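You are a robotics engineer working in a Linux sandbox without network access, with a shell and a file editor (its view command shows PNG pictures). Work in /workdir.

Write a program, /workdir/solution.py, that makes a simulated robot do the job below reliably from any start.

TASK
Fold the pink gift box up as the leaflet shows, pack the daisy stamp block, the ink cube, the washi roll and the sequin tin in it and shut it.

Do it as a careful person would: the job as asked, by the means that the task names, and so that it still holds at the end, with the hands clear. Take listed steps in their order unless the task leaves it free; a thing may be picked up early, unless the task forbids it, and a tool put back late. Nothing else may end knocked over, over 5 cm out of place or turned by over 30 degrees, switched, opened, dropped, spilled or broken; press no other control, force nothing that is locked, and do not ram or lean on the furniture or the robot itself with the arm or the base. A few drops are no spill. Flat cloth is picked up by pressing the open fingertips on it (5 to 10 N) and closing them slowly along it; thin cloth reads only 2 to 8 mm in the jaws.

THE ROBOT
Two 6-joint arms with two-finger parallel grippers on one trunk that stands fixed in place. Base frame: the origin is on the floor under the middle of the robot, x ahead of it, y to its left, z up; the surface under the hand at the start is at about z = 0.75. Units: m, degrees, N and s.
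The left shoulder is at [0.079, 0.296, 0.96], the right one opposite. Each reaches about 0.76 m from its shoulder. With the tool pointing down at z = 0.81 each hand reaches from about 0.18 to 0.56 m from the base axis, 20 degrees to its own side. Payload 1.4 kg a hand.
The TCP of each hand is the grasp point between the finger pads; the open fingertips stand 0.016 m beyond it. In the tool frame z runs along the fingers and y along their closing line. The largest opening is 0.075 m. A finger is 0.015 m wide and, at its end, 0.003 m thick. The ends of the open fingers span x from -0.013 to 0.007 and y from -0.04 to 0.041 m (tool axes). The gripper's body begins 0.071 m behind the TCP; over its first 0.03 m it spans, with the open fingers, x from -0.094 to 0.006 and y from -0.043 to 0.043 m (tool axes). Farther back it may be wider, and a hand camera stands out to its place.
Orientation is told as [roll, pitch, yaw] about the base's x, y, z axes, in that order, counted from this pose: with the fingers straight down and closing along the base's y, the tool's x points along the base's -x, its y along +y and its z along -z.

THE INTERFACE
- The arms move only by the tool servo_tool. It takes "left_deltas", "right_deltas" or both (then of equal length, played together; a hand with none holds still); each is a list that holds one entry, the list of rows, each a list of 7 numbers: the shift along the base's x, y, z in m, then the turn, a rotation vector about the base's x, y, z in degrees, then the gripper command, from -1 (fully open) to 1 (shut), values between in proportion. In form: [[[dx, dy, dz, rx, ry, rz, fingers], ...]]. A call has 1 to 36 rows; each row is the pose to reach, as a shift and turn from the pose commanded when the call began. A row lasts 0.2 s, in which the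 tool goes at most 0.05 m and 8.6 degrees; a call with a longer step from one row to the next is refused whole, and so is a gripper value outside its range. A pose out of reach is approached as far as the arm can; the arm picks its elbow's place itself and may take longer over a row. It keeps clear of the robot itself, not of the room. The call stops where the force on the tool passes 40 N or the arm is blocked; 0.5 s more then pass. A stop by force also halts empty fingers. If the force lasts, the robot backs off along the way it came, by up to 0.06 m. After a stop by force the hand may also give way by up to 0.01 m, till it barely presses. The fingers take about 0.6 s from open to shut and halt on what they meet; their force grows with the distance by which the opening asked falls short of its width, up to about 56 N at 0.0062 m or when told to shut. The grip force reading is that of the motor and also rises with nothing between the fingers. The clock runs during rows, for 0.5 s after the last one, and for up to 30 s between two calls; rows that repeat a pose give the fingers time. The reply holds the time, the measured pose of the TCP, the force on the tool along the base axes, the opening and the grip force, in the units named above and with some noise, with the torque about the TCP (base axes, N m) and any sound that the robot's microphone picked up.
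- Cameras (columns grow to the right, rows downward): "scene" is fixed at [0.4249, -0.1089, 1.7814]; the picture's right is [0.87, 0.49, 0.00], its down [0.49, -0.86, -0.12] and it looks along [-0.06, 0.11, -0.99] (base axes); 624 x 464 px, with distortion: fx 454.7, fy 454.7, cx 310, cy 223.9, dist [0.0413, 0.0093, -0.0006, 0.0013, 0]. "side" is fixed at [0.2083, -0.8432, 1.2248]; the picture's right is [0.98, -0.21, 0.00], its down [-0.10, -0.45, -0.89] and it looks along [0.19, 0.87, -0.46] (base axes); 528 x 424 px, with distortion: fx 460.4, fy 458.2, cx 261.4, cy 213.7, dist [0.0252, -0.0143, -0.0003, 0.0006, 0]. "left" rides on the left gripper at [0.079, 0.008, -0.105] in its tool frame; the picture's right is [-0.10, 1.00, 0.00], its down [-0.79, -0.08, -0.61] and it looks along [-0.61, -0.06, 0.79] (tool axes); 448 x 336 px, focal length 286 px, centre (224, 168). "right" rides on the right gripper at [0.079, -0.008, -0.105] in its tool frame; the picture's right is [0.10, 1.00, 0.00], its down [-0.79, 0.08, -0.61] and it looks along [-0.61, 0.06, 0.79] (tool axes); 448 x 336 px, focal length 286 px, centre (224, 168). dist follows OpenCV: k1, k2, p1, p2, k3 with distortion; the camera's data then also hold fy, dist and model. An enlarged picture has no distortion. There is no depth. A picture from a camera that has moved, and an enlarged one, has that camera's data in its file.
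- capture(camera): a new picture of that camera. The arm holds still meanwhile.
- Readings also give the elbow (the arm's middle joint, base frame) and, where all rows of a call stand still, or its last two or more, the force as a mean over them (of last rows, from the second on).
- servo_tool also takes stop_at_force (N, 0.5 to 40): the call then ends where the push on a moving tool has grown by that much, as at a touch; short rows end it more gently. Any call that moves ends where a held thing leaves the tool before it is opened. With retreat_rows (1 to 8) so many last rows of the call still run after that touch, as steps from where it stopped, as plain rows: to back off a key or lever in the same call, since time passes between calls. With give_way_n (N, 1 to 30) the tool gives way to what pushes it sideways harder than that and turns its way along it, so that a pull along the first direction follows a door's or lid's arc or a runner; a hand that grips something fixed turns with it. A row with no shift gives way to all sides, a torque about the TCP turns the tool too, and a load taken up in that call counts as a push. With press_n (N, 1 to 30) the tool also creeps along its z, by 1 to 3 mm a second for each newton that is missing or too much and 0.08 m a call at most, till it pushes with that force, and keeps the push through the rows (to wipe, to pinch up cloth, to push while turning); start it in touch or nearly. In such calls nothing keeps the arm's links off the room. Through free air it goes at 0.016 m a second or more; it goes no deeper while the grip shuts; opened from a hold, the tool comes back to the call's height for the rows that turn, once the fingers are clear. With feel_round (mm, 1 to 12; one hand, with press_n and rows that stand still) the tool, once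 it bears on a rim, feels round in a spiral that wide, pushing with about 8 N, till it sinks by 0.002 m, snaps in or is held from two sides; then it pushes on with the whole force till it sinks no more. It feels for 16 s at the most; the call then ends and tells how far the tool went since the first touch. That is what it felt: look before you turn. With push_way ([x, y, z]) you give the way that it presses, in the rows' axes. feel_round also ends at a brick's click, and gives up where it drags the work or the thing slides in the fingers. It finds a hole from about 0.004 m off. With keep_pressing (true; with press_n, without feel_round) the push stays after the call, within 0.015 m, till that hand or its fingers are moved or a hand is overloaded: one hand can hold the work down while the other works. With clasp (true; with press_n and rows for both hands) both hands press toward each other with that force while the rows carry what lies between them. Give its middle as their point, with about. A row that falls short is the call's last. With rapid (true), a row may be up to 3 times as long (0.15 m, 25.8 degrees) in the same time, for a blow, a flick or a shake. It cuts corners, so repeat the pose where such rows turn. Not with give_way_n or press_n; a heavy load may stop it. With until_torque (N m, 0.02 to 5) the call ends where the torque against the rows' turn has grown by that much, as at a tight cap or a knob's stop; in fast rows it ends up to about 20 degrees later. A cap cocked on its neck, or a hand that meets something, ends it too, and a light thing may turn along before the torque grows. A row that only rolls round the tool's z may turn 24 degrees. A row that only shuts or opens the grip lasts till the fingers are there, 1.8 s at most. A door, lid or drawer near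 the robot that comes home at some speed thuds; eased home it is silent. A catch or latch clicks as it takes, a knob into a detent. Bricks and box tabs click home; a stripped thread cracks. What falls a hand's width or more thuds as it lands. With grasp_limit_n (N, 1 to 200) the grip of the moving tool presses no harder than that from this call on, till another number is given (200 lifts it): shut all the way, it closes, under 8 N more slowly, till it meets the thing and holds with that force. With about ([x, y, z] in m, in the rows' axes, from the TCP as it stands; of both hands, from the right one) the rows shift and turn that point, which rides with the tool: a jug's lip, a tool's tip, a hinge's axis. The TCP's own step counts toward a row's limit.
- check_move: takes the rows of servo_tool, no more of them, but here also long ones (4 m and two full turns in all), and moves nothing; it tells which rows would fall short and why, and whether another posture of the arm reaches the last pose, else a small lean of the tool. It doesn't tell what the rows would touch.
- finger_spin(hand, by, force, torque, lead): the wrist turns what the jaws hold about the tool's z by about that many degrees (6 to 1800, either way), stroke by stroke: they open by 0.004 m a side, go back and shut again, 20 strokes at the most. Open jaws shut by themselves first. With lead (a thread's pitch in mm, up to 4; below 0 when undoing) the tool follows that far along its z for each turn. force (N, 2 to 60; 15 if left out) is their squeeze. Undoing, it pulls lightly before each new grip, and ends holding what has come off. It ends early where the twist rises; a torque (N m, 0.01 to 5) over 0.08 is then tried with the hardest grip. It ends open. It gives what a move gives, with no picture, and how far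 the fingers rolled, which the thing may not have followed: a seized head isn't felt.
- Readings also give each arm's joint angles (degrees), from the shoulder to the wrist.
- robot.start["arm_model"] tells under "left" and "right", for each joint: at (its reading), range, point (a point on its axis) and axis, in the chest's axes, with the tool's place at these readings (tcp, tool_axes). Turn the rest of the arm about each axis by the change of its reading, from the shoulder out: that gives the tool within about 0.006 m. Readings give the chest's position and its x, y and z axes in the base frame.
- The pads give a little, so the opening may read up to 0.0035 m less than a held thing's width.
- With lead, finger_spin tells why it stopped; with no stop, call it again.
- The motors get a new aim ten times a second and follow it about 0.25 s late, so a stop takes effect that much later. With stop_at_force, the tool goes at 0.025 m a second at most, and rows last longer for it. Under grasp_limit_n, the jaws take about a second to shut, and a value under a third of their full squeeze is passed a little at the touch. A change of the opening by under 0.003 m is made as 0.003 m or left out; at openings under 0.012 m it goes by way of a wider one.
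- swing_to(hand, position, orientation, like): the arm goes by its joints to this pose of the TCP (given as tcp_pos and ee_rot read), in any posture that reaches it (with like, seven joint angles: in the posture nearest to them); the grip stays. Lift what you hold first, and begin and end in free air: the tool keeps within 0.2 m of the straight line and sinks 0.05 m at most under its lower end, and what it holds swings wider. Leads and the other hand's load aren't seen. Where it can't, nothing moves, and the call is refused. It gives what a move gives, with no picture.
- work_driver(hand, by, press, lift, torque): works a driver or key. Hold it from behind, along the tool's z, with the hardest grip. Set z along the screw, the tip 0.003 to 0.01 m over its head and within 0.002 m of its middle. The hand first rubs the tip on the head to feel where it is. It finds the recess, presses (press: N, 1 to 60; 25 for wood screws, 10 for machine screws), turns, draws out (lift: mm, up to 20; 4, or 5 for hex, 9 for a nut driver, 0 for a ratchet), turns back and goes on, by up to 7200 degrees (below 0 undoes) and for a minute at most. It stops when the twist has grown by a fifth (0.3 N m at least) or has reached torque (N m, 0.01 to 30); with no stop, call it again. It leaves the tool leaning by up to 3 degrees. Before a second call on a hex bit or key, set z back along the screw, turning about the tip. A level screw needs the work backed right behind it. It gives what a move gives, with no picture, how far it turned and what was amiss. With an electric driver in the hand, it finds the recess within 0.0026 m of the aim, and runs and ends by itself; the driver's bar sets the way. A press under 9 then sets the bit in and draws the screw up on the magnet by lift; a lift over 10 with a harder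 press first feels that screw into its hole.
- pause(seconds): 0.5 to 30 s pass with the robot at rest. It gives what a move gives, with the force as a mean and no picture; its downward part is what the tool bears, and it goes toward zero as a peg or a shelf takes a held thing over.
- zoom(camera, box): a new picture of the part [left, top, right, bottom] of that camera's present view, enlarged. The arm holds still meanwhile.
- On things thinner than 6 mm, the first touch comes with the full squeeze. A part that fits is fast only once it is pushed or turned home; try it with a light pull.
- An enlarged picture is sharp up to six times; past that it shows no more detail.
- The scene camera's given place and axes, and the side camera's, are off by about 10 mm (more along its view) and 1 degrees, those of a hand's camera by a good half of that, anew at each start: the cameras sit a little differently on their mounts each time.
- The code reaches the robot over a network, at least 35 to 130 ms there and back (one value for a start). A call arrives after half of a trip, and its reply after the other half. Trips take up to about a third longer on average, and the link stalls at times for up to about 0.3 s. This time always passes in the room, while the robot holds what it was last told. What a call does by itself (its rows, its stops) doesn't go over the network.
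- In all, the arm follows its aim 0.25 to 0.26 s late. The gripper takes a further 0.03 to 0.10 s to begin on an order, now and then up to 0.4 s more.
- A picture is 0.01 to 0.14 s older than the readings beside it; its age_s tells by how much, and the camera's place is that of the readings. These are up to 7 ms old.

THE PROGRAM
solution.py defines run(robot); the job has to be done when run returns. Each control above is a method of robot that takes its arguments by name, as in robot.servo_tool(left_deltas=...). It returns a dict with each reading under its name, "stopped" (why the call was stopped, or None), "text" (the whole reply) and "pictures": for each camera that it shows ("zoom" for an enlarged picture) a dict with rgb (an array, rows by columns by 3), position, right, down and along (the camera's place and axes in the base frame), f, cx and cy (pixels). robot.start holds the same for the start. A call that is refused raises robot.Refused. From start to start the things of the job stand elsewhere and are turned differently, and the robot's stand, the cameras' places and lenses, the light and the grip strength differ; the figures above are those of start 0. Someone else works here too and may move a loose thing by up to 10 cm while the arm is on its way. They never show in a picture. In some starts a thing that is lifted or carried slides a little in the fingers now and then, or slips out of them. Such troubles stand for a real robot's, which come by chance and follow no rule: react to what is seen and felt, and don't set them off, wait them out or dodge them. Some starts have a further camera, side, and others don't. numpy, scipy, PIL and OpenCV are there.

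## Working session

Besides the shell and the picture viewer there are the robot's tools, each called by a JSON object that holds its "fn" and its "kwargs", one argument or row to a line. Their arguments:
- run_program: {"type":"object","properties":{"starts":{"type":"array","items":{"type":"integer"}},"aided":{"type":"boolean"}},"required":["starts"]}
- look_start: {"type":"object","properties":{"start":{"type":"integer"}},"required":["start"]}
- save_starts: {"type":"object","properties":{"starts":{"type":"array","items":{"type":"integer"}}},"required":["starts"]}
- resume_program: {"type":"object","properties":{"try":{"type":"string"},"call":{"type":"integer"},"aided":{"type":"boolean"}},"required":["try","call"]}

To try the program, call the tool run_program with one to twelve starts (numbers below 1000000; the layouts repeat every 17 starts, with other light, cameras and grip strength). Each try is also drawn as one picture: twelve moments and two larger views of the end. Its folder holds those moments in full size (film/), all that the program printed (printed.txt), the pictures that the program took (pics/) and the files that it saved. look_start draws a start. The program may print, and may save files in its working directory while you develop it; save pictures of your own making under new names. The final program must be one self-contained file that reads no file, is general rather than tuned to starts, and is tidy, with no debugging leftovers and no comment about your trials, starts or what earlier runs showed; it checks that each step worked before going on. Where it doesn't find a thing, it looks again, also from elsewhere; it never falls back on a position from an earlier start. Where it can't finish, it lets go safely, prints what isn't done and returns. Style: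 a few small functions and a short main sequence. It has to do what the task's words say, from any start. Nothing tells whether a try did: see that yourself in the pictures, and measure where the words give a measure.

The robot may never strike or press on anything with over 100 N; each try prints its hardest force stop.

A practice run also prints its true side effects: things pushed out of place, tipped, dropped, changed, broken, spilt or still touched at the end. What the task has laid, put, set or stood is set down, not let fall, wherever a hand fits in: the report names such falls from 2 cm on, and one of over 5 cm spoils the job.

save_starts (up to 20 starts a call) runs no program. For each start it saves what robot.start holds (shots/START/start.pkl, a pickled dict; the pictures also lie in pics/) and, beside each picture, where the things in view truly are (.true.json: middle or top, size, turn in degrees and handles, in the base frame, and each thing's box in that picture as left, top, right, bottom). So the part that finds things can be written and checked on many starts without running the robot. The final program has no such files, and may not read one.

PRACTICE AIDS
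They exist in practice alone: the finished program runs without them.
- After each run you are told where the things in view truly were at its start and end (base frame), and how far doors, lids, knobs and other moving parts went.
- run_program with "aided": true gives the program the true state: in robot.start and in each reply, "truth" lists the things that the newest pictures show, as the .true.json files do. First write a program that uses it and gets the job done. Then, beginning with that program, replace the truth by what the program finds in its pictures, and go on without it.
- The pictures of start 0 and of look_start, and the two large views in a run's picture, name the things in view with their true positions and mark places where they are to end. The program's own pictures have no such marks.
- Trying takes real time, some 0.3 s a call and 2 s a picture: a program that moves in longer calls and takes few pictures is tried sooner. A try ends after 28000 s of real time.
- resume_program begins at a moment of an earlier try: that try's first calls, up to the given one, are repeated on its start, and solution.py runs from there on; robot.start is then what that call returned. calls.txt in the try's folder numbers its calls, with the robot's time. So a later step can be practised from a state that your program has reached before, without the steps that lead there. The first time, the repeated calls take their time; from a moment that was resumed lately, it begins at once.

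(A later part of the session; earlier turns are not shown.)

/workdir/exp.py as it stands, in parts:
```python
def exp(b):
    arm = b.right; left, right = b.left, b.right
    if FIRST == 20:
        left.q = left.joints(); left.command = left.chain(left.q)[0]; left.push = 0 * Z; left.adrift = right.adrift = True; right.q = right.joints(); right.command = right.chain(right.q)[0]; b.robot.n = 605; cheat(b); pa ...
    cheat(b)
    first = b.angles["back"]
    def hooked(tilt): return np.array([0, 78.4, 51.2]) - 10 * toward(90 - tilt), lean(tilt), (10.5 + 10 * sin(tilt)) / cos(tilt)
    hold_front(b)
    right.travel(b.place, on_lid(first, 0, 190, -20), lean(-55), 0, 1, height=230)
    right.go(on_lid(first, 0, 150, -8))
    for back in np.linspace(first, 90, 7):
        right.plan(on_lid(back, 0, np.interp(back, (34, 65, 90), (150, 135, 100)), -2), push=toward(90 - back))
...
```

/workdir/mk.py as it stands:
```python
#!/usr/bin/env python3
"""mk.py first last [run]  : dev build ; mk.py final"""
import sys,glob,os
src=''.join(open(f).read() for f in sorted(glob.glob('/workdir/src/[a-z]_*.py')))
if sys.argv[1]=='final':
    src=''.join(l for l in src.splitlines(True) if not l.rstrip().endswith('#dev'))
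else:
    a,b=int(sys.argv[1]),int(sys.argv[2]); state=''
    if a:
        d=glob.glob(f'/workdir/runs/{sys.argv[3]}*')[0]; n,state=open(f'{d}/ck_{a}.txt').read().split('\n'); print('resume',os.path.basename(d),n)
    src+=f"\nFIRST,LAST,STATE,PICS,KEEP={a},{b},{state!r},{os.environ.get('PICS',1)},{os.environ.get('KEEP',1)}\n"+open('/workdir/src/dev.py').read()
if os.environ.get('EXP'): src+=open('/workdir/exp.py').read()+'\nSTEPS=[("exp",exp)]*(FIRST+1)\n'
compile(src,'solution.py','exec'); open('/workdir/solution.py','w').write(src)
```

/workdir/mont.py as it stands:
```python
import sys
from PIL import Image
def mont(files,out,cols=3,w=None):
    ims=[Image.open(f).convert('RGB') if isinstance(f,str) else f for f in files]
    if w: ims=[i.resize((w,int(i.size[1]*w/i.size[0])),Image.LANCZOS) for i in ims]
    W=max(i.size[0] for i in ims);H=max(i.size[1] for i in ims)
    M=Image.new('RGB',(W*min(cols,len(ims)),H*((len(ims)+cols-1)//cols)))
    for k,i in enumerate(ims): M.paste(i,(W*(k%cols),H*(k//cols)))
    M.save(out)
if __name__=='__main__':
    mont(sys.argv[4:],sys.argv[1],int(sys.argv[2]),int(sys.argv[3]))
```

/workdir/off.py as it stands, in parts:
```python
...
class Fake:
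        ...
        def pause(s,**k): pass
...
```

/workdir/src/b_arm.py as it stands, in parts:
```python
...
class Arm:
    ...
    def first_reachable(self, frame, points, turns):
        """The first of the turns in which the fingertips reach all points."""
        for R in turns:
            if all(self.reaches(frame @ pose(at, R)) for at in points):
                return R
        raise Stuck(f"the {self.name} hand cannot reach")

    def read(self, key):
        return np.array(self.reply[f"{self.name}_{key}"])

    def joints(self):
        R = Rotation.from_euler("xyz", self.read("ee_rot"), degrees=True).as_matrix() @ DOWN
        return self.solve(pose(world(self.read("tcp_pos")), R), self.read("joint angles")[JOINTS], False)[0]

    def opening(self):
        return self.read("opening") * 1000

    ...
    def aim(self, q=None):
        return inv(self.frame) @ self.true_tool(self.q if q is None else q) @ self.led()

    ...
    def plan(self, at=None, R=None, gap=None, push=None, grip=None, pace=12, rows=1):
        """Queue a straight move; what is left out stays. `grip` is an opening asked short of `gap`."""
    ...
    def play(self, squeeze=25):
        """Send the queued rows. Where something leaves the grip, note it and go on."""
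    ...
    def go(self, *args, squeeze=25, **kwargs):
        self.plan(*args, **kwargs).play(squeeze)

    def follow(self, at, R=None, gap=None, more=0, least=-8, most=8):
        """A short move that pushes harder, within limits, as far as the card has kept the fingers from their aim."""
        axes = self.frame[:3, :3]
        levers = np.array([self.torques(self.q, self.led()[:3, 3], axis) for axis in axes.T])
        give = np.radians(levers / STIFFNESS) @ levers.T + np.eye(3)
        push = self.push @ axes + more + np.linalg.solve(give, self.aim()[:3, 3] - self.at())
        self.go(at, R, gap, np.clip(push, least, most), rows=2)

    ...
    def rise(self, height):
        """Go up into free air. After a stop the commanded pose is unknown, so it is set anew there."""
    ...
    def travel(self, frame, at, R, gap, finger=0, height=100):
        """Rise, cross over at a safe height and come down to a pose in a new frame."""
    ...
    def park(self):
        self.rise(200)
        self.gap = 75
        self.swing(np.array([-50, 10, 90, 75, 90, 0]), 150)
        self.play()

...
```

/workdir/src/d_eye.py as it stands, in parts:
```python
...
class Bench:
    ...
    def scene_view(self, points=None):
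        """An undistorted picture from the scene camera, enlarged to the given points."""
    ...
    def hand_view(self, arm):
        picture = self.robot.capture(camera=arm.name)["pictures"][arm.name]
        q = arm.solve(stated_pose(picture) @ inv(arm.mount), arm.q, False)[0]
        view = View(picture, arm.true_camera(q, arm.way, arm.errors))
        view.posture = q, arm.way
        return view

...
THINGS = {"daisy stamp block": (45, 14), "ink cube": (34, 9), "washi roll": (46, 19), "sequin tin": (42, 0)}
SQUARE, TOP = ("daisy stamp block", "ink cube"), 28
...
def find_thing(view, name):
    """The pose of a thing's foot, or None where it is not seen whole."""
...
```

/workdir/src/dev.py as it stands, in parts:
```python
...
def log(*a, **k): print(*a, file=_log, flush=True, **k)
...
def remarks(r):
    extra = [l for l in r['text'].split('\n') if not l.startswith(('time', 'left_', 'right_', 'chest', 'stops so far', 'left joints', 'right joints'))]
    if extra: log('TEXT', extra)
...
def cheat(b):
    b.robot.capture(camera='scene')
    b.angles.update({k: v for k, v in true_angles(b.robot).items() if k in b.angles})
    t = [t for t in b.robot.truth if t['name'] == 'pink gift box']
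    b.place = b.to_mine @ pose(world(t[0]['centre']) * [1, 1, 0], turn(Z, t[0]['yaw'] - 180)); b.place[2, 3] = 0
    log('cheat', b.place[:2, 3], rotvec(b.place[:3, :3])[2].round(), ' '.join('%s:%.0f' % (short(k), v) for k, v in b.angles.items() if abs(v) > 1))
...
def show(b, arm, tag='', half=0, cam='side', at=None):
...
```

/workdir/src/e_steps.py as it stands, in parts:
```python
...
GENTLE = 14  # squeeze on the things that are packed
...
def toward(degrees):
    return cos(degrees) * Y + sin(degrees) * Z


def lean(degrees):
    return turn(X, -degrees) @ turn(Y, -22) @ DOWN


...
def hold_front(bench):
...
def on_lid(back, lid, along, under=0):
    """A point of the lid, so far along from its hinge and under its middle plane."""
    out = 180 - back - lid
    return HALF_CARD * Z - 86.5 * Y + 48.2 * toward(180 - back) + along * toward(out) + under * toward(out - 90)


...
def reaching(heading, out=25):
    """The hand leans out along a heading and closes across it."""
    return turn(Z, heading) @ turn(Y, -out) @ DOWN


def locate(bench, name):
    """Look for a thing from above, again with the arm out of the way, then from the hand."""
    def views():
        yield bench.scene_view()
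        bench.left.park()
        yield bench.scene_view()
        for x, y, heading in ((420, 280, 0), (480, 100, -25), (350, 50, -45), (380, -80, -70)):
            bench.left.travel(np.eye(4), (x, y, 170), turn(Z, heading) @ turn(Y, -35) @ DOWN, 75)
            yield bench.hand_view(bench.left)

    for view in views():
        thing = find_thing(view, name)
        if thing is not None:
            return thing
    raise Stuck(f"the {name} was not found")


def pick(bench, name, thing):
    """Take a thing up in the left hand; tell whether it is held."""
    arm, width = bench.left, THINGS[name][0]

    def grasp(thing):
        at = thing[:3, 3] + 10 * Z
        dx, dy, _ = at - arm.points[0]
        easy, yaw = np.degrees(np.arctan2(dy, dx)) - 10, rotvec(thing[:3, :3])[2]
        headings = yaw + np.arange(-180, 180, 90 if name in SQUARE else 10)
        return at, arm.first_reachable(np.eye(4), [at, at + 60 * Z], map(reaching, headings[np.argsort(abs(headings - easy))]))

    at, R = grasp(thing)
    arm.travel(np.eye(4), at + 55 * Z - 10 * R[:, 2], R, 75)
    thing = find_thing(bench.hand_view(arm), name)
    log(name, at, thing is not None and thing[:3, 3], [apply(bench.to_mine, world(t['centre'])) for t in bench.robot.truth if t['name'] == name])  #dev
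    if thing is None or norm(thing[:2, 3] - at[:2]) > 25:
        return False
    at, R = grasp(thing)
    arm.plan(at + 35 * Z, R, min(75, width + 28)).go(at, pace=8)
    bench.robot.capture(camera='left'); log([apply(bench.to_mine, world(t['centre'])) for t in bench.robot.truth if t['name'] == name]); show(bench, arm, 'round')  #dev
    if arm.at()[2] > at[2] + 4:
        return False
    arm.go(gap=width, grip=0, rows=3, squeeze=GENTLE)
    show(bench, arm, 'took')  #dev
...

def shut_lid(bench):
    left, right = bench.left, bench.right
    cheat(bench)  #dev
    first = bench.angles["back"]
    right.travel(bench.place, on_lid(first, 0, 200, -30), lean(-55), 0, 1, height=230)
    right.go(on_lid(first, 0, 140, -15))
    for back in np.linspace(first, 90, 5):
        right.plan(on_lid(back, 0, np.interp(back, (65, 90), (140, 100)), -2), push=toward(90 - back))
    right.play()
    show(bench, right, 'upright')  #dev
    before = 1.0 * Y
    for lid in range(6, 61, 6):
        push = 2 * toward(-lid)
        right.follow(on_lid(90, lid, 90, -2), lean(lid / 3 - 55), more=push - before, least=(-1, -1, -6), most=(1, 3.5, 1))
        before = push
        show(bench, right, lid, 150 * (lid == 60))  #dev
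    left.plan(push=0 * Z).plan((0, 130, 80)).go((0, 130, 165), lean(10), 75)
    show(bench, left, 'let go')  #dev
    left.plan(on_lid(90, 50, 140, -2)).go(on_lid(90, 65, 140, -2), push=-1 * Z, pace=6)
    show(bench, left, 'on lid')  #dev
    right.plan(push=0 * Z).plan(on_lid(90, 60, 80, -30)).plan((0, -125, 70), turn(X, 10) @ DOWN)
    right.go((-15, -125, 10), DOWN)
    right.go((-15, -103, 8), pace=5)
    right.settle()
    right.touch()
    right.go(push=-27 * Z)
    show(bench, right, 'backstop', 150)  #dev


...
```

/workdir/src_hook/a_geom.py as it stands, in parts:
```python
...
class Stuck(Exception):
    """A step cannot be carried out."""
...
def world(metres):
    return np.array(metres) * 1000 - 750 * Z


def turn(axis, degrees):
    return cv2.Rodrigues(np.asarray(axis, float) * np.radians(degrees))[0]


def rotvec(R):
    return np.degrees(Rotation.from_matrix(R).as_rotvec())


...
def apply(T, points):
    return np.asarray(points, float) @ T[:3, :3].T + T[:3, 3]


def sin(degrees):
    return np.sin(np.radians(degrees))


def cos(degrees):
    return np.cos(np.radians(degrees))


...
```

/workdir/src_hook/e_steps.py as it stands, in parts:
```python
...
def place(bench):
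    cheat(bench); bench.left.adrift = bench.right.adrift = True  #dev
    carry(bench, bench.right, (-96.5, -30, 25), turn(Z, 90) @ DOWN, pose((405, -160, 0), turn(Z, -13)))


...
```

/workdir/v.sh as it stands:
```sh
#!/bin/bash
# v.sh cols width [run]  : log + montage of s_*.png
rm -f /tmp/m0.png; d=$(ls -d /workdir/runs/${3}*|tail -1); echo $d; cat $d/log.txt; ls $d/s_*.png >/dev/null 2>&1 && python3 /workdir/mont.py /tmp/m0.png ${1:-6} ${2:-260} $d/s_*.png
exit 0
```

```bash
cd /workdir && ./v.sh 3 420
```

```text
/workdir/runs/078_start9
cheat [ 387.3 -155.4] -1.0 front:90 top:82 inner:97 back:30 flap:70 fs:89 ffe:77 fbe:87 fw:97 ns:90 nfe:90 nbe:87 nw:96
sequin tin [396.4 119.   10. ] [393.8 118.2   0. ] [array([396.3, 120.6,  17.5])]
[array([443.4, 158.4,  17.5])]
round l [391 120   9] e [-2  2 -1] F [1 1 2] Ty0.0 o70/0 box [-14   7   0  -1   0] fs:89 fw:97 flap:70 front:90 inner:97 ns:89 nw:95 top:82
took l [395 118   9] e [ 1  0 -1] F [0 1 2] Ty0.0 o0/36 box [-14   7   0  -1   0] 
sequin tin [443.9 157.3  10. ] [441.8 156.2   0. ] [array([443.4, 158.4,  17.5])]
[array([443.4, 158.4,  17.5])]
round l [440 157   9] e [-2  0 -1] F [0 0 1] Ty0.0 o72/0 box [-14   7   0  -1   0] 
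took l [442 156   9] e [ 1  0 -1] F [-1  0  3] Ty0.0 o47/9 box [-14   7   0  -1   0] 
down l [29 35  4] e [-6  5 -3] F [1 0 7] Ty-0.1 o47/9 box [-14   7   0  -1   0] back:30 fbe:86 nbe:82
FAILED exp Stuck('the sequin tin was not found') 
```

```bash
cd /workdir && ls runs/078*/pics/*.png | tr '\n' ' '; python3 mont.py /tmp/m0.png 4 400 $(ls runs/078*/pics/*.png | grep -v 000_ | head -6)  $(ls runs/078*/pics/*.png | tail -6)
```

```text
runs/078_start9/pics/671_zoom.png runs/078_start9/pics/672_scene.png runs/078_start9/pics/676_zoom.png runs/078_start9/pics/680_zoom.png runs/078_start9/pics/682_left.png runs/078_start9/pics/684_left.png runs/078_start9/pics/686_left.png runs/078_start9/pics/687_zoom.png runs/078_start9/pics/689_zoom.png runs/078_start9/pics/691_left.png runs/078_start9/pics/693_left.png runs/078_start9/pics/695_left.png runs/078_start9/pics/696_zoom.png runs/078_start9/pics/697_zoom.png runs/078_start9/pics/699_left.png runs/078_start9/pics/701_left.png runs/078_start9/pics/704_zoom.png runs/078_start9/pics/706_left.png runs/078_start9/pics/708_left.png runs/078_start9/pics/716_zoom.png runs/078_start9/pics/718_zoom.png runs/078_start9/pics/720_left.png runs/078_start9/pics/722_left.png runs/078_start9/pics/724_left.png runs/078_start9/pics/726_left.png 
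```

View /tmp/m0.png

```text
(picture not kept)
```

```bash
cd /workdir
grep -n "" runs/078*/calls.txt | sed -n '604,630p' | cut -c1-60; grep -E -A30 "^(60[6-9]|61[0-4]) " runs/078*/rows.txt | grep -E "^[0-9]| \[0\.[0-9]+," | cut -c1-160 | head -20
```

```text
604:604 1237.9 s servo_tool
605:605 1237.9 s zoom
606:606 1238.0 s capture
607:607 1239.0 s servo_tool
608:608 1239.8 s swing_to
609:609 1240.7 s servo_tool
610:610 1240.8 s zoom
611:611 1243.4 s servo_tool
612:612 1244.2 s swing_to
613:613 1251.8 s servo_tool
614:614 1251.9 s zoom
615:615 1256.1 s servo_tool
616:616 1256.1 s capture
617:617 1259.2 s servo_tool
618:618 1259.3 s capture
619:619 1261.9 s servo_tool
620:620 1262.0 s capture
621:621 1262.2 s zoom
622:622 1267.6 s servo_tool
623:623 1267.7 s zoom
624:624 1271.8 s servo_tool
625:625 1271.9 s capture
626:626 1275.0 s servo_tool
627:627 1275.0 s capture
628:628 1277.7 s servo_tool
629:629 1277.7 s capture
630:630 1277.8 s zoom
607 right 1239.0 None 
 [0.2502, -0.5234, 0.994] [1.1, -2.9, -52.4] [-50.5, 11.7, 0.0, 88.1, 77.2, 89.0, 1.9] [-0.7, 1.2, -1.9]
609 right 1240.7 None 
 [0.2482, -0.5263, 0.9914] [-0.2, -4.4, -50.1] [-50.1, 10.5, 0.0, 89.9, 75.2, 90.2, 0.0] [1.3, -1.4, 1.6]
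611 left 1243.4 None 
 [0.3256, -0.1999, 0.9703] [10.5, -35.2, -108.1] [59.6, 49.0, 0.0, 41.3, 57.2, 72.3, -39.9] [2.8, -3.6, 2.0]
613 left 1251.8 None 
```

```bash
cd /workdir && python3 - <<'E'
s=open('src/e_steps.py').read()
a=s.index('def locate('); b=s.index('def shut_lid(')
s=s[:a]+'''def locate(bench, name):
    """Look for a thing from above, again with the arm out of the way, then from the hand."""
    arm = bench.left

    def views():
        yield bench.scene_view()
        arm.park()
        yield bench.scene_view()
        for target in ((420, 280), (540, 130), (380, 80), bench.place[:2, 3]):
            heading = arm.heading(target)
            at = np.r_[target, 190] - 80 * turn(Z, heading) @ X
            arm.travel(np.eye(4), at, arm.first_reachable(np.eye(4), [at], (reaching(heading, out) for out in range(0, 40, 5))), 75)
            yield bench.hand_view(arm)

    for view in views():
        thing = find_thing(view, name)
        if thing is not None:
            return thing
    raise Stuck(f"the {name} was not found")


def pick(bench, name, thing):
    """Take a thing in the left hand; tell whether it is held."""
    arm, width = bench.left, THINGS[name][0]

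    def grasp(thing):
        at = thing[:3, 3] + 10 * Z
        headings = rotvec(thing[:3, :3])[2] + np.arange(-180, 180, 90 if name in SQUARE else 10)
        headings = headings[np.argsort(abs(headings - arm.heading(at) + 10))]
        return at, arm.first_reachable(np.eye(4), [at, at + 60 * Z], map(reaching, headings))

    at, R = grasp(thing)
    arm.travel(np.eye(4), at + 58 * Z - 10 * R[:, 2], R, 75)
    thing = find_thing(bench.hand_view(arm), name)
    log(name, at, thing is not None and thing[:3, 3], [apply(bench.to_mine, world(t['centre'])) for t in bench.robot.truth if t['name'] == name])  #dev
    if thing is None or norm(thing[:2, 3] - at[:2]) > 25:
        return False
    at, R = grasp(thing)
    arm.plan(at + 35 * Z, R, min(75, width + 28)).go(at, pace=8)
    if arm.at()[2] > at[2] + 4:
        return False
    arm.go(gap=width, grip=0, rows=3, squeeze=GENTLE)
    show(bench, arm, 'took')  #dev
    return abs(arm.opening() - width) < 8


def pack(bench, name, spot):
    """Carry a thing low over the table and the front wall, and set it down in the box."""
    arm = bench.left
    R = arm.first_reachable(bench.place, [(*spot, 7), (*spot, 70)],
                            (reaching(heading, out) for out in (25, 31) for heading in (-90, -75, -60)))
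    for _ in range(8):
        if pick(bench, name, locate(bench, name)):
            arm.frame = bench.place
            start = arm.aim()[:3, 3]
            for at, turned, push in ((start * (1, 1, 0) + 68 * Z, None, 0), ((*spot, 68), R, 0), ((*spot, 16), R, 0), ((*spot, 5), R, 1)):
                if arm.opening() > 15:
                    arm.go(at, turned, push=-push * Z, grip=0, pace=18 - 14 * push, squeeze=GENTLE)
            if arm.opening() > 15:
                show(bench, arm, 'down')  #dev
                arm.plan(gap=arm.opening() + 12, push=0 * Z, rows=3).go((*spot, 80))
                return
        arm.go(gap=arm.opening() + 12)
    raise Stuck(f"the {name} is not in the box")


def pack_all(bench):
    bench.right.park()
    for name, spot in zip(THINGS, ((-40, -30), (38, -25), (-40, 26), (40, 26))):
        pack(bench, name, spot)
    show(bench, bench.left, 'packed', 150, 'scene', (0, 0, 0))  #dev


'''+s[b:]
open('src/e_steps.py','w').write(s)
s=open('src/b_arm.py').read()
s=s.replace('''    def read(self, key):''','''    def heading(self, point):
        return np.degrees(np.arctan2(point[1] - self.points[0, 1], point[0] - self.points[0, 0]))

    def read(self, key):''')
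open('src/b_arm.py','w').write(s)
s=open('exp.py').read()
a=s.index("left.q = left.joints()"); b=s.index("cheat(b); pack_all")
s=s[:a]+"left.go(push=0 * Z); left.rise(100); left.play(); "+s[b:]
open('exp.py','w').write(s)
E
EXP=1 ./mk.py 20 20 072
```

```text
resume 072_start9 540
```

{"fn": "resume_program", "kwargs": {
  "try": "072_start9",
  "call": 540,
  "aided": true
}}

```text
start 9: the program ran to its end; ended at 1270 s after 85 calls; force stops 0; side effects: kit box roll is still touched; kit box inner is still touched; kit box lid is still touched; kit box flap is still touched; picture: runs/079_start9/film.png
truly, at the start (base frame, m): pink gift box middle [0.398, -0.153, 0.751], turned -177.0 degrees; daisy stamp block middle [0.499, 0.195, 0.768], turned -88.0 degrees; pink gift box inside top [0.398, -0.155, 0.753], turned -177.0 degrees; ink cube middle [0.497, 0.115, 0.768], turned -98.0 degrees; washi roll middle [0.409, 0.198, 0.768], turned 88.0 degrees; sequin tin middle [0.407, 0.118, 0.767], turned -82.0 degrees; order board middle [0.453, 0.156, 0.754], turned -92.0 degrees; pink gift box right front ear middle [0.272, -0.047, 0.751], turned to -0.0 degrees (shut 90.0, open 0.0); pink gift box right side middle [0.278, -0.16, 0.751], turned to 0.0 degrees (shut 90.0, open 0.0); pink gift box front wall middle [0.392, -0.043, 0.751], turned to -0.0 degrees (shut 90.0, open 0.0); pink gift box wall top middle [0.391, -0.015, 0.751], turned to -0.0 degrees (shut 90.0, open 0.0); pink gift box inner wall middle [0.389, 0.012, 0.751], turned to 0.0 degrees (shut 90.0, open 0.0); pink gift box right back ear middle [0.284, -0.27, 0.751], turned to 0.0 degrees (shut 90.0, open 0.0); pink gift box back wall middle [0.404, -0.264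, 0.751], turned to -0.0 degrees (shut 90.0, open 0.0); pink gift box left front ear middle [0.513, -0.035, 0.751], turned to -0.0 degrees (shut 90.0, open 0.0); pink gift box left side middle [0.519, -0.147, 0.751], turned to 0.0 degrees (shut 90.0, open 0.0)
truly, at the end (base frame, m): pink gift box middle [0.403, -0.157, 0.751], turned 179.0 degrees; ink cube middle [0.442, -0.182, 0.763], turned -151.0 degrees; washi roll middle [0.36, -0.128, 0.763], turned 24.0 degrees; sequin tin middle [0.441, -0.127, 0.762], turned -129.0 degrees; pink gift box wall top middle [0.405, -0.073, 0.8], turned to 84.0 degrees (shut 90.0, open 0.0); pink gift box lid middle [0.403, -0.171, 0.838], turned to 61.1 degrees (shut 90.0, open 0.0); pink gift box front wall middle [0.405, -0.07, 0.776], turned to 89.4 degrees (shut 90.0, open 0.0); pink gift box inner wall middle [0.405, -0.077, 0.777], turned to 95.1 degrees (shut 90.0, open 0.0); pink gift box lid flap middle [0.405, -0.085, 0.864], turned to 71.3 degrees (shut 90.0, open 0.0); pink gift box right lid wing middle [0.313, -0.157, 0.824], turned to 95.5 degrees (shut 90.0, open 0.0); pink gift box left lid wing middle [0.493, -0.162, 0.824], turned to 97.1 degrees (shut 90.0, open 0.0); pink gift box back wall middle [0.401, -0.243, 0.776], turned to 90.5 degrees (shut 90.0, open 0.0); pink gift box right side middle [0.307, -0.155, 0.776], turned to 89.8 degrees (shut 90.0, open 0.0); pink gift box right back ear middle [0.332, -0.238, 0.776], turned to 90.0 degrees (shut 90.0, open 0.0); pink gift box left side middle [0.5, -0.159, 0.776], turned to 88.9 degrees (shut 90.0, open 0.0); pink gift box left back ear middle [0.471, -0.242, 0.776], turned to 90.0 degrees (shut 90.0, open 0.0)
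truly, parts that move: pink gift box right front ear turns from 90 (shut) to 0 (open) degrees: -0 at the start, -0 to 89.6 on the way, 89.6 at the end; pink gift box right side turns from 90 (shut) to 0 (open) degrees: 0 at the start, 0 to 89.9 on the way, 89.8 at the end; pink gift box front wall turns from 90 (shut) to 0 (open) degrees: -0 at the start, -0 to 89.5 on the way, 89.4 at the end; pink gift box wall top turns from 90 (shut) to 0 (open) degrees: -0 at the start, -0 to 84 on the way, 84 at the end; pink gift box inner wall turns from 90 (shut) to 0 (open) degrees: 0 at the start, 0 to 97.4 on the way, 95.1 at the end; pink gift box right back ear turns from 90 (shut) to 0 (open) degrees: 0 at the start, 0 to 90.1 on the way, 90 at the end; pink gift box back wall turns from 90 (shut) to 0 (open) degrees: -0 at the start, -0 to 90.5 on the way, 90.5 at the end; pink gift box left front ear turns from 90 (shut) to 0 (open) degrees: -0 at the start, -0 to 89.6 on the way, 89.6 at the end
```

```bash
cd /workdir && ./v.sh 3 420
```

```text
/workdir/runs/079_start9
cheat [ 387.3 -155.4] -1.0 front:90 top:82 inner:97 flap:70 fs:89 ffe:77 fbe:86 fw:97 ns:90 nfe:90 nbe:87 nw:96
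daisy stamp block [490.  193.6  10. ] [485.8 193.4   0. ] [array([488.6, 197.2,  18.5])]
took l [487 195   9] e [ 1  2 -1] F [0 1 4] Ty0.1 o45/12 box [0 0 0 0 0] fs:89 fw:97 flap:70 front:90 inner:97 nbe:87 nw:96 top:82
down l [-43 -27   4] e [-3  3 -1] F [0 1 4] Ty-0.1 o45/12 box [0 0 0 0 0] back:30 fbe:87 ns:90
ink cube [486.4 115.8  10. ] [481.1 115.    0. ] [array([486.3, 117.2,  18.5])]
took l [482 117   8] e [ 1  2 -2] F [0 1 4] Ty0.1 o34/10 box [0 0 0 0 0] 
down l [ 35 -23   3] e [-3  2 -2] F [1 0 6] Ty0.0 o34/9 box [0 0 0 0 0] 
washi roll [398.8 200.   10. ] [398.2 196.8   0. ] [array([398.6, 199.5,  18.5])]
took l [397 196   9] e [-2 -1 -1] F [0 0 3] Ty0.1 o46/13 box [0 0 0 0 0] 
down l [-45  28   4] e [-5  2 -1] F [0 2 5] Ty-0.0 o45/13 box [0 0 0 0 0] back:29
sequin tin [396.7 118.1  10. ] [393.6 118.    0. ] [array([396.3, 119.6,  17.5])]
took l [393 118   9] e [ 0  0 -1] F [-1  0  3] Ty0.1 o1/0 box [0 0 0 0 0] 
sequin tin [442.4 155.5  10. ] [439.5 152.8   0. ] [array([442.4, 156.4,  17.5])]
took l [441 153   9] e [ 1  0 -1] F [0 1 4] Ty0.0 o47/13 box [0 0 0 0 0] 
down l [36 28  3] e [-4  2 -2] F [2 1 8] Ty0.1 o47/13 box [0 0 0 0 0] 
packed l [43 21 86] e [ 3 -5  6] F [ 0  0 -2] Ty-0.0 o58/0 box [1 0 0 0 0] ffe:90
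call 593
cheat [ 388.3 -155.4] -1.0 front:90 top:82 inner:97 back:29 flap:70 fs:89 ffe:90 fbe:86 fw:97 ns:90 nfe:90 nbe:87 nw:96
hold l [ 1 77 51] e [-1 -3  3] F [ 3 -4 11] Ty0.1 o41/5 box [ 2 -2  1 -1  0] 
(12, [0, 2, -1]) r [ -2 -66 149] e [-2  1  1] F [ 2 -2  0] Ty0.0 o0/20 box [ 1 -1  1 -1  0] back:90 inner:96 lid:14 nbe:90 top:83
(30, [0, 2, -1]) r [ -4 -38 134] e [-4  0 -3] F [ 2 -2  0] Ty-0.0 o0/20 box [ 1 -1  1 -1  0] fbe:90 lid:32
(54, [0, 1, 0]) r [ -3  -7 110] e [-3  0  0] F [-1 -1  1] Ty0.1 o0/21 box [ 2 -1  1 -1  0] lid:54
 r [ -2  -4 105] e [-2  0 -1] F [ 0 -2  1] Ty0.0 o0/20 box [ 2 -1  1 -1  0] lid:58
horn l [ 1 71 44] e [ 1 -2  1] F [ 0  0 -1] Ty-0.0 o21/0 box [ 2 -1  0 -1  0] lid:59
(57, [0, 1, 0]) r [ -2  -3 104] e [-2  1 -2] F [ 0 -2  2] Ty0.0 o0/20 box [ 2 -1  0 -1  0] 
(60, [0, 1, 0]) r [ -2   0 101] e [-2  1  0] F [-1 -2  3] Ty0.0 o0/20 box [ 2  0  0 -1  0] lid:61
(63, [0, 1, 0]) r [ -2   0 100] e [-2 -1  3] F [-2 -6  8] Ty0.1 o0/20 box [ 2  0  0 -1  0] 
 l [ 0 75 42] e [ 0  2 -1] F [ 0  2 -1] Ty-0.0 o21/0 box [ 2  0  0 -1  0] 
(66, [0, 2, -1]) r [  0   1 100] e [ 0 -3  7] F [-4 -8 13] Ty0.1 o0/20 box [3 1 0 0 0] flap:71 inner:95 top:84
 l [ 1 76 42] e [ 1  3 -1] F [ 1  3 -1] Ty-0.1 o20/0 box [3 1 0 0 0] 
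jam l [ 1 76 42] e [ 1  3 -1] F [ 1  3 -1] Ty-0.1 o20/0 box [3 1 0 0 0] 
jam l [ 1 76 42] e [ 1  3 -1] F [ 1  3 -1] Ty-0.1 o20/0 box [3 1 0 0 0] 
FAILED exp Stuck('jam') 
```

View /tmp/m0.png

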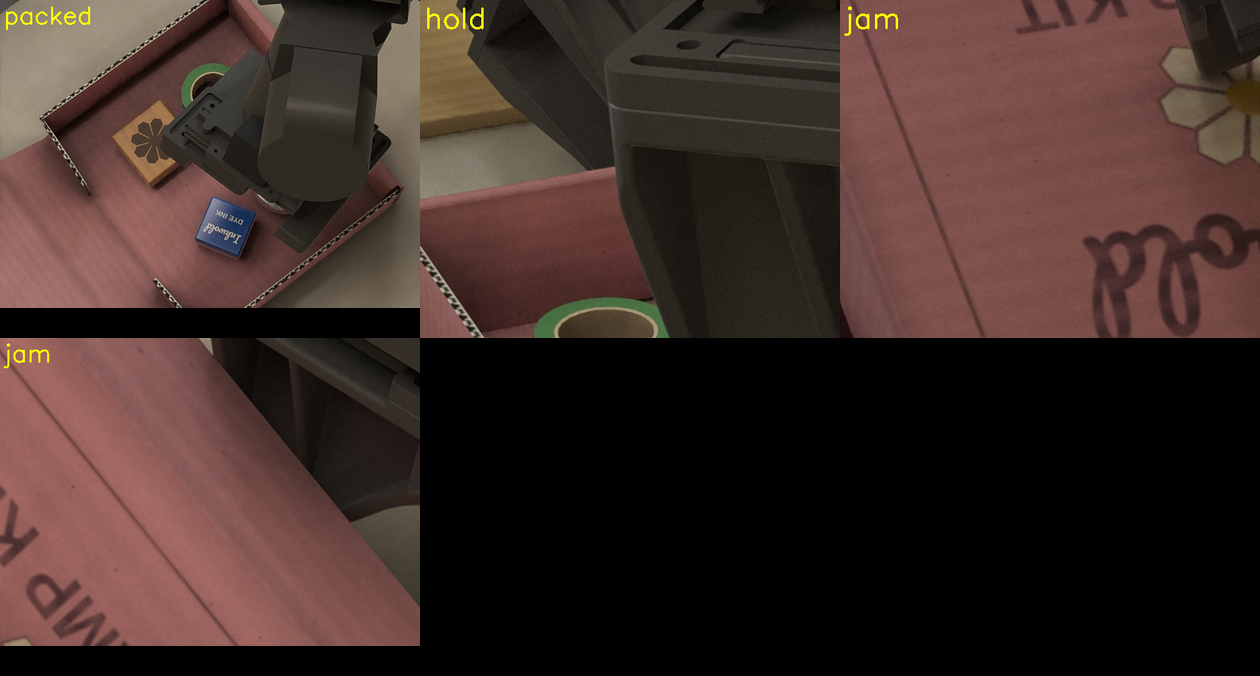

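```bash
cd /workdir
cat > exp.py <<'E'
def exp(b):
    left, right = b.left, b.right
    cheat(b)
    first = b.angles["back"]
    def hooked(tilt): return np.array([0, 78.4, 51.2]) - 10 * toward(90 - tilt), lean(tilt), (14 + 10 * sin(tilt)) / cos(tilt)
    hold_front(b)
    right.travel(b.place, on_lid(first, 0, 190, -20), lean(-55), 0, 1, height=230)
    right.go(on_lid(first, 0, 150, -8))
    for back in np.linspace(first, 90, 7):
        right.plan(on_lid(back, 0, np.interp(back, (34, 65, 90), (150, 135, 100)), -2), push=toward(90 - back))
    right.play()
    def lower(lid, most=7):
        right.follow(on_lid(90, lid, 100, -2), lean(lid / 3 - 55), least=(0, -1, -most), most=(0, 4, 0))
        if lid > 50: show(b, right, (lid, (right.push @ right.frame[:3, :3]).round().astype(int).tolist()), 0)
        if lid > 60: show(b, left)
        if right.at()[2] - right.aim()[2, 3] > 8: show(b, left, 'jam', 50); show(b, left, 'jam', 50, 'scene'); raise Stuck('jam')
    right.go(push=2 * Y)
    for lid in range(6, 61, 6): lower(lid)
    left.go(push=0 * Z); left.go(*hooked(50), pace=5); show(b, left, 'horn')
    for lid in (64, 67, 70): lower(lid, 1)
    for tilt in (42, 34, 26, 20, 15):
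        left.go(*hooked(tilt), pace=6); show(b, left, ('tilt', tilt))
    show(b, left, 'levered', 60, 'scene')
    for lid, tilt in ((73, 18), (76, 22), (79, 26), (82, 30), (84, 34)):
        left.go(*hooked(tilt)); lower(lid, 5)
    show(b, left, 'in', 60, 'scene')
    left.plan(gap=40).go(hooked(34)[0] + 70 * toward(56), pace=6)
    show(b, right, 'left off')
    right.go(on_lid(90, 90, 100, -2), push=-10 * Z, pace=4)
    show(b, right, 'pressed', 150)
    remarks(b.robot.pause(seconds=15))
    right.go(push=0 * Z); show(b, right, 'eased')
    right.go(right.aim()[:3, 3] + 90 * Z)
    show(b, right, 'up')
    remarks(b.robot.pause(seconds=15))
    show(b, right, 'end', 150, at=(0, 0, 30))
    remarks(b.robot.pause(seconds=30))
    show(b, right, 'later')
E
EXP=1 ./mk.py 21 21 079
```

```text
resume 079_start9 593
```

{"fn": "resume_program", "kwargs": {
  "try": "079_start9",
  "call": 593,
  "aided": true
}}

```text
start 9: the program ran to its end; ended at 1359 s after 59 calls; force stops 0; side effects: none; picture: runs/080_start9/film.png
truly, at the start (base frame, m): pink gift box middle [0.398, -0.153, 0.751], turned -177.0 degrees; daisy stamp block middle [0.499, 0.195, 0.768], turned -88.0 degrees; pink gift box inside top [0.398, -0.155, 0.753], turned -177.0 degrees; ink cube middle [0.497, 0.115, 0.768], turned -98.0 degrees; washi roll middle [0.409, 0.198, 0.768], turned 88.0 degrees; sequin tin middle [0.407, 0.118, 0.767], turned -82.0 degrees; order board middle [0.453, 0.156, 0.754], turned -92.0 degrees; pink gift box right front ear middle [0.272, -0.047, 0.751], turned to -0.0 degrees (shut 90.0, open 0.0); pink gift box right side middle [0.278, -0.16, 0.751], turned to 0.0 degrees (shut 90.0, open 0.0); pink gift box front wall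 middle [0.392, -0.043, 0.751], turned to -0.0 degrees (shut 90.0, open 0.0); pink gift box wall top middle [0.391, -0.015, 0.751], turned to -0.0 degrees (shut 90.0, open 0.0); pink gift box inner wall middle [0.389, 0.012, 0.751], turned to 0.0 degrees (shut 90.0, open 0.0); pink gift box right back ear middle [0.284, -0.27, 0.751], turned to 0.0 degrees (shut 90.0, open 0.0); pink gift box back wall middle [0.404, -0.264, 0.751], turned to -0.0 degrees (shut 90.0, open 0.0); pink gift box left front ear middle [0.513, -0.035, 0.751], turned to -0.0 degrees (shut 90.0, open 0.0); pink gift box left side middle [0.519, -0.147, 0.751], turned to 0.0 degrees (shut 90.0, open 0.0)
truly, at the end (base frame, m): pink gift box middle [0.401, -0.156, 0.751], turned 179.0 degrees; pink gift box inside top [0.401, -0.158, 0.753], turned 179.0 degrees; washi roll middle [0.357, -0.124, 0.763], turned 26.0 degrees; sequin tin middle [0.438, -0.125, 0.762], turned -128.0 degrees; pink gift box wall top middle [0.403, -0.072, 0.8], turned to 83.2 degrees (shut 90.0, open 0.0); pink gift box front wall middle [0.403, -0.069, 0.776], turned to 89.4 degrees (shut 90.0, open 0.0); pink gift box inner wall middle [0.403, -0.076, 0.777], turned to 95.9 degrees (shut 90.0, open 0.0); pink gift box lid flap middle [0.403, -0.081, 0.775], turned to 85.6 degrees (shut 90.0, open 0.0); pink gift box lid middle [0.401, -0.163, 0.797], turned to 94.1 degrees (shut 90.0, open 0.0); pink gift box right front ear middle [0.336, -0.071, 0.776], turned to 89.6 degrees (shut 90.0, open 0.0); pink gift box right lid wing middle [0.311, -0.158, 0.779], turned to 95.3 degrees (shut 90.0, open 0.0); pink gift box left lid wing middle [0.491, -0.162, 0.779], turned to 96.7 degrees (shut 90.0, open 0.0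); pink gift box back wall middle [0.399, -0.244, 0.776], turned to 87.5 degrees (shut 90.0, open 0.0); pink gift box right side middle [0.304, -0.154, 0.776], turned to 89.8 degrees (shut 90.0, open 0.0); pink gift box left side middle [0.498, -0.158, 0.776], turned to 89.6 degrees (shut 90.0, open 0.0); pink gift box right back ear middle [0.329, -0.238, 0.776], turned to 89.4 degrees (shut 90.0, open 0.0)
truly, parts that move: pink gift box right front ear turns from 90 (shut) to 0 (open) degrees: -0 at the start, -0 to 89.6 on the way, 89.6 at the end; pink gift box right side turns from 90 (shut) to 0 (open) degrees: 0 at the start, 0 to 89.9 on the way, 89.8 at the end; pink gift box front wall turns from 90 (shut) to 0 (open) degrees: -0 at the start, -0 to 89.5 on the way, 89.4 at the end; pink gift box wall top turns from 90 (shut) to 0 (open) degrees: -0 at the start, -0 to 83.2 on the way, 83.2 at the end; pink gift box inner wall turns from 90 (shut) to 0 (open) degrees: 0 at the start, 0 to 97.4 on the way, 95.9 at the end; pink gift box right back ear turns from 90 (shut) to 0 (open) degrees: 0 at the start, 0 to 90.1 on the way, 89.4 at the end; pink gift box back wall turns from 90 (shut) to 0 (open) degrees: -0 at the start, -0 to 90.5 on the way, 87.5 at the end; pink gift box left front ear turns from 90 (shut) to 0 (open) degrees: -0 at the start, -0 to 89.6 on the way, 89.6 at the end
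```

```bash
cd /workdir && ./v.sh 3 420
```

```text
/workdir/runs/080_start9
cheat [ 390.3 -156.4] -2.0 front:90 top:82 inner:97 back:30 flap:70 fs:89 ffe:90 fbe:86 fw:97 ns:90 nfe:90 nbe:87 nw:96
hold l [ 0 77 50] e [-2 -4  2] F [ 2 -4 12] Ty0.1 o42/5 box [ 1 -2  1  0  0] fbe:86 fs:89 flap:70 front:89 inner:97 nbe:87 nfe:90 ns:90 top:82
(54, [0, 2, 0]) r [ -1  -6 109] e [-1  1 -1] F [ 0 -2  1] Ty0.0 o0/20 box [ 1 -2  1  0  0] back:90 fw:97 lid:55 nw:96
(60, [0, 1, 0]) r [ -1   0 101] e [-1  1  0] F [ 0 -1  2] Ty0.1 o0/20 box [ 1 -2  1  0  0] lid:61
horn l [-2 74 44] e [-2  3 -1] F [-1  0  1] Ty-0.0 o34/0 box [ 2 -2  0  0  0] 
(64, [0, 1, 0]) r [ 0  5 96] e [0 3 1] F [ 0 -1  2] Ty0.0 o0/19 box [2 1 0 0 0] lid:64
 l [-3 73 43] e [-3  3 -2] F [-2  1  1] Ty0.0 o34/0 box [2 1 0 0 0] 
(67, [0, 0, 0]) r [ 0  7 92] e [0 3 1] F [-1  0  2] Ty-0.0 o0/20 box [2 1 0 0 0] lid:68
 l [-3 73 43] e [-3  3 -2] F [-1  1  1] Ty-0.0 o34/0 box [2 1 0 0 0] 
(70, [0, 0, 0]) r [ 0  8 89] e [0 2 3] F [-2 -2  4] Ty0.1 o0/20 box [2 1 0 0 0] lid:69
 l [-3 73 42] e [-3  3 -2] F [0 3 1] Ty0.0 o34/0 box [2 1 0 0 0] 
('tilt', 42) l [-1 75 43] e [-1  4 -1] F [0 3 0] Ty-0.0 o30/0 box [4 1 0 0 0] flap:75 inner:96 lid:68 top:83
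('tilt', 34) l [ 0 75 43] e [0 2 0] F [ 0  1 -1] Ty-0.1 o23/0 box [4 1 0 0 0] flap:86
('tilt', 26) l [ 0 76 41] e [ 0  2 -1] F [-2  2  0] Ty-0.0 o20/0 box [5 2 0 0 0] flap:92 lid:69
('tilt', 20) l [ 0 77 42] e [0 2 0] F [-2  3  0] Ty-0.0 o17/0 box [5 3 0 0 0] back:88 flap:94 lid:72
('tilt', 15) l [ 0 78 41] e [0 3 0] F [-1  2  0] Ty0.0 o17/0 box [5 3 0 0 0] flap:96
levered l [ 0 78 41] e [0 3 0] F [-1  2  0] Ty0.0 o17/0 box [5 3 0 0 0] 
(73, [0, -1, 0]) r [ 2  8 86] e [ 2 -1  5] F [-2 -3  7] Ty0.0 o0/20 box [5 2 0 0 0] back:87 lid:74
 l [ 2 77 40] e [ 2  2 -1] F [ 2 -2  0] Ty-0.1 o17/0 box [5 2 0 0 0] 
(76, [0, 0, -1]) r [ 3 10 82] e [3 0 7] F [-1 -2  7] Ty0.0 o0/20 box [5 2 0 0 0] back:89 flap:99
 l [ 1 78 39] e [ 1  3 -3] F [ 2 -1 -1] Ty-0.1 o20/0 box [5 2 0 0 0] 
(79, [0, 0, -2]) r [ 3 13 75] e [3 1 5] F [ 0 -2  7] Ty0.0 o0/20 box [5 2 0 0 0] back:90 flap:105 lid:77
 l [ 0 76 39] e [ 0  2 -4] F [ 2 -1 -2] Ty-0.0 o20/0 box [5 2 0 0 0] 
(82, [0, 0, -3]) r [ 3 11 64] e [ 3 -2 -2] F [ 1 -1  4] Ty0.0 o0/20 box [5 2 0 0 0] back:87 lid:88
 l [ 0 75 39] e [ 0  1 -3] F [ 3 -2 -2] Ty-0.0 o20/0 box [5 2 0 0 0] 
(84, [0, 0, -2]) r [ 2 11 63] e [ 2 -2  1] F [ 0 -2  6] Ty0.1 o0/20 box [5 2 0 0 0] flap:108
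 l [ 0 75 39] e [ 0  2 -4] F [ 3 -2 -2] Ty-0.0 o23/0 box [5 2 0 0 0] 
in l [ 0 75 39] e [ 0  2 -4] F [ 3 -2 -2] Ty-0.0 o23/0 box [5 2 0 0 0] 
left off r [ 1 13 59] e [ 1  1 -3] F [0 0 2] Ty0.0 o0/19 box [4 6 0 1 0] flap:89 lid:90
pressed r [-3 11 52] e [-3 -2  0] F [-1 -1 15] Ty0.1 o0/20 box [-1  3  0  1  0] flap:85 lid:95
eased r [-5 11 50] e [-5 -3 -2] F [-2 -2  5] Ty0.1 o0/20 box [-1  3  0  1  0] back:89 flap:86 lid:94
up r [  3  12 141] e [ 3 -1 -1] F [-1  0 -1] Ty0.0 o0/20 box [-1  3  0  1  0] back:88
end r [  3  12 141] e [ 3 -1 -1] F [-1  0 -1] Ty0.0 o0/20 box [-1  3  0  1  0] 
later r [  3  12 141] e [ 3 -1 -1] F [-1  0 -1] Ty0.0 o0/20 box [-1  3  0  1  0] 
== done 21 exp call 652 sim 1359 real 239
```

```bash
cd /workdir && cp exp.py exp_lid_ok.py
./v.sh 3 420 >/dev/null
```

```text
(no output)
```

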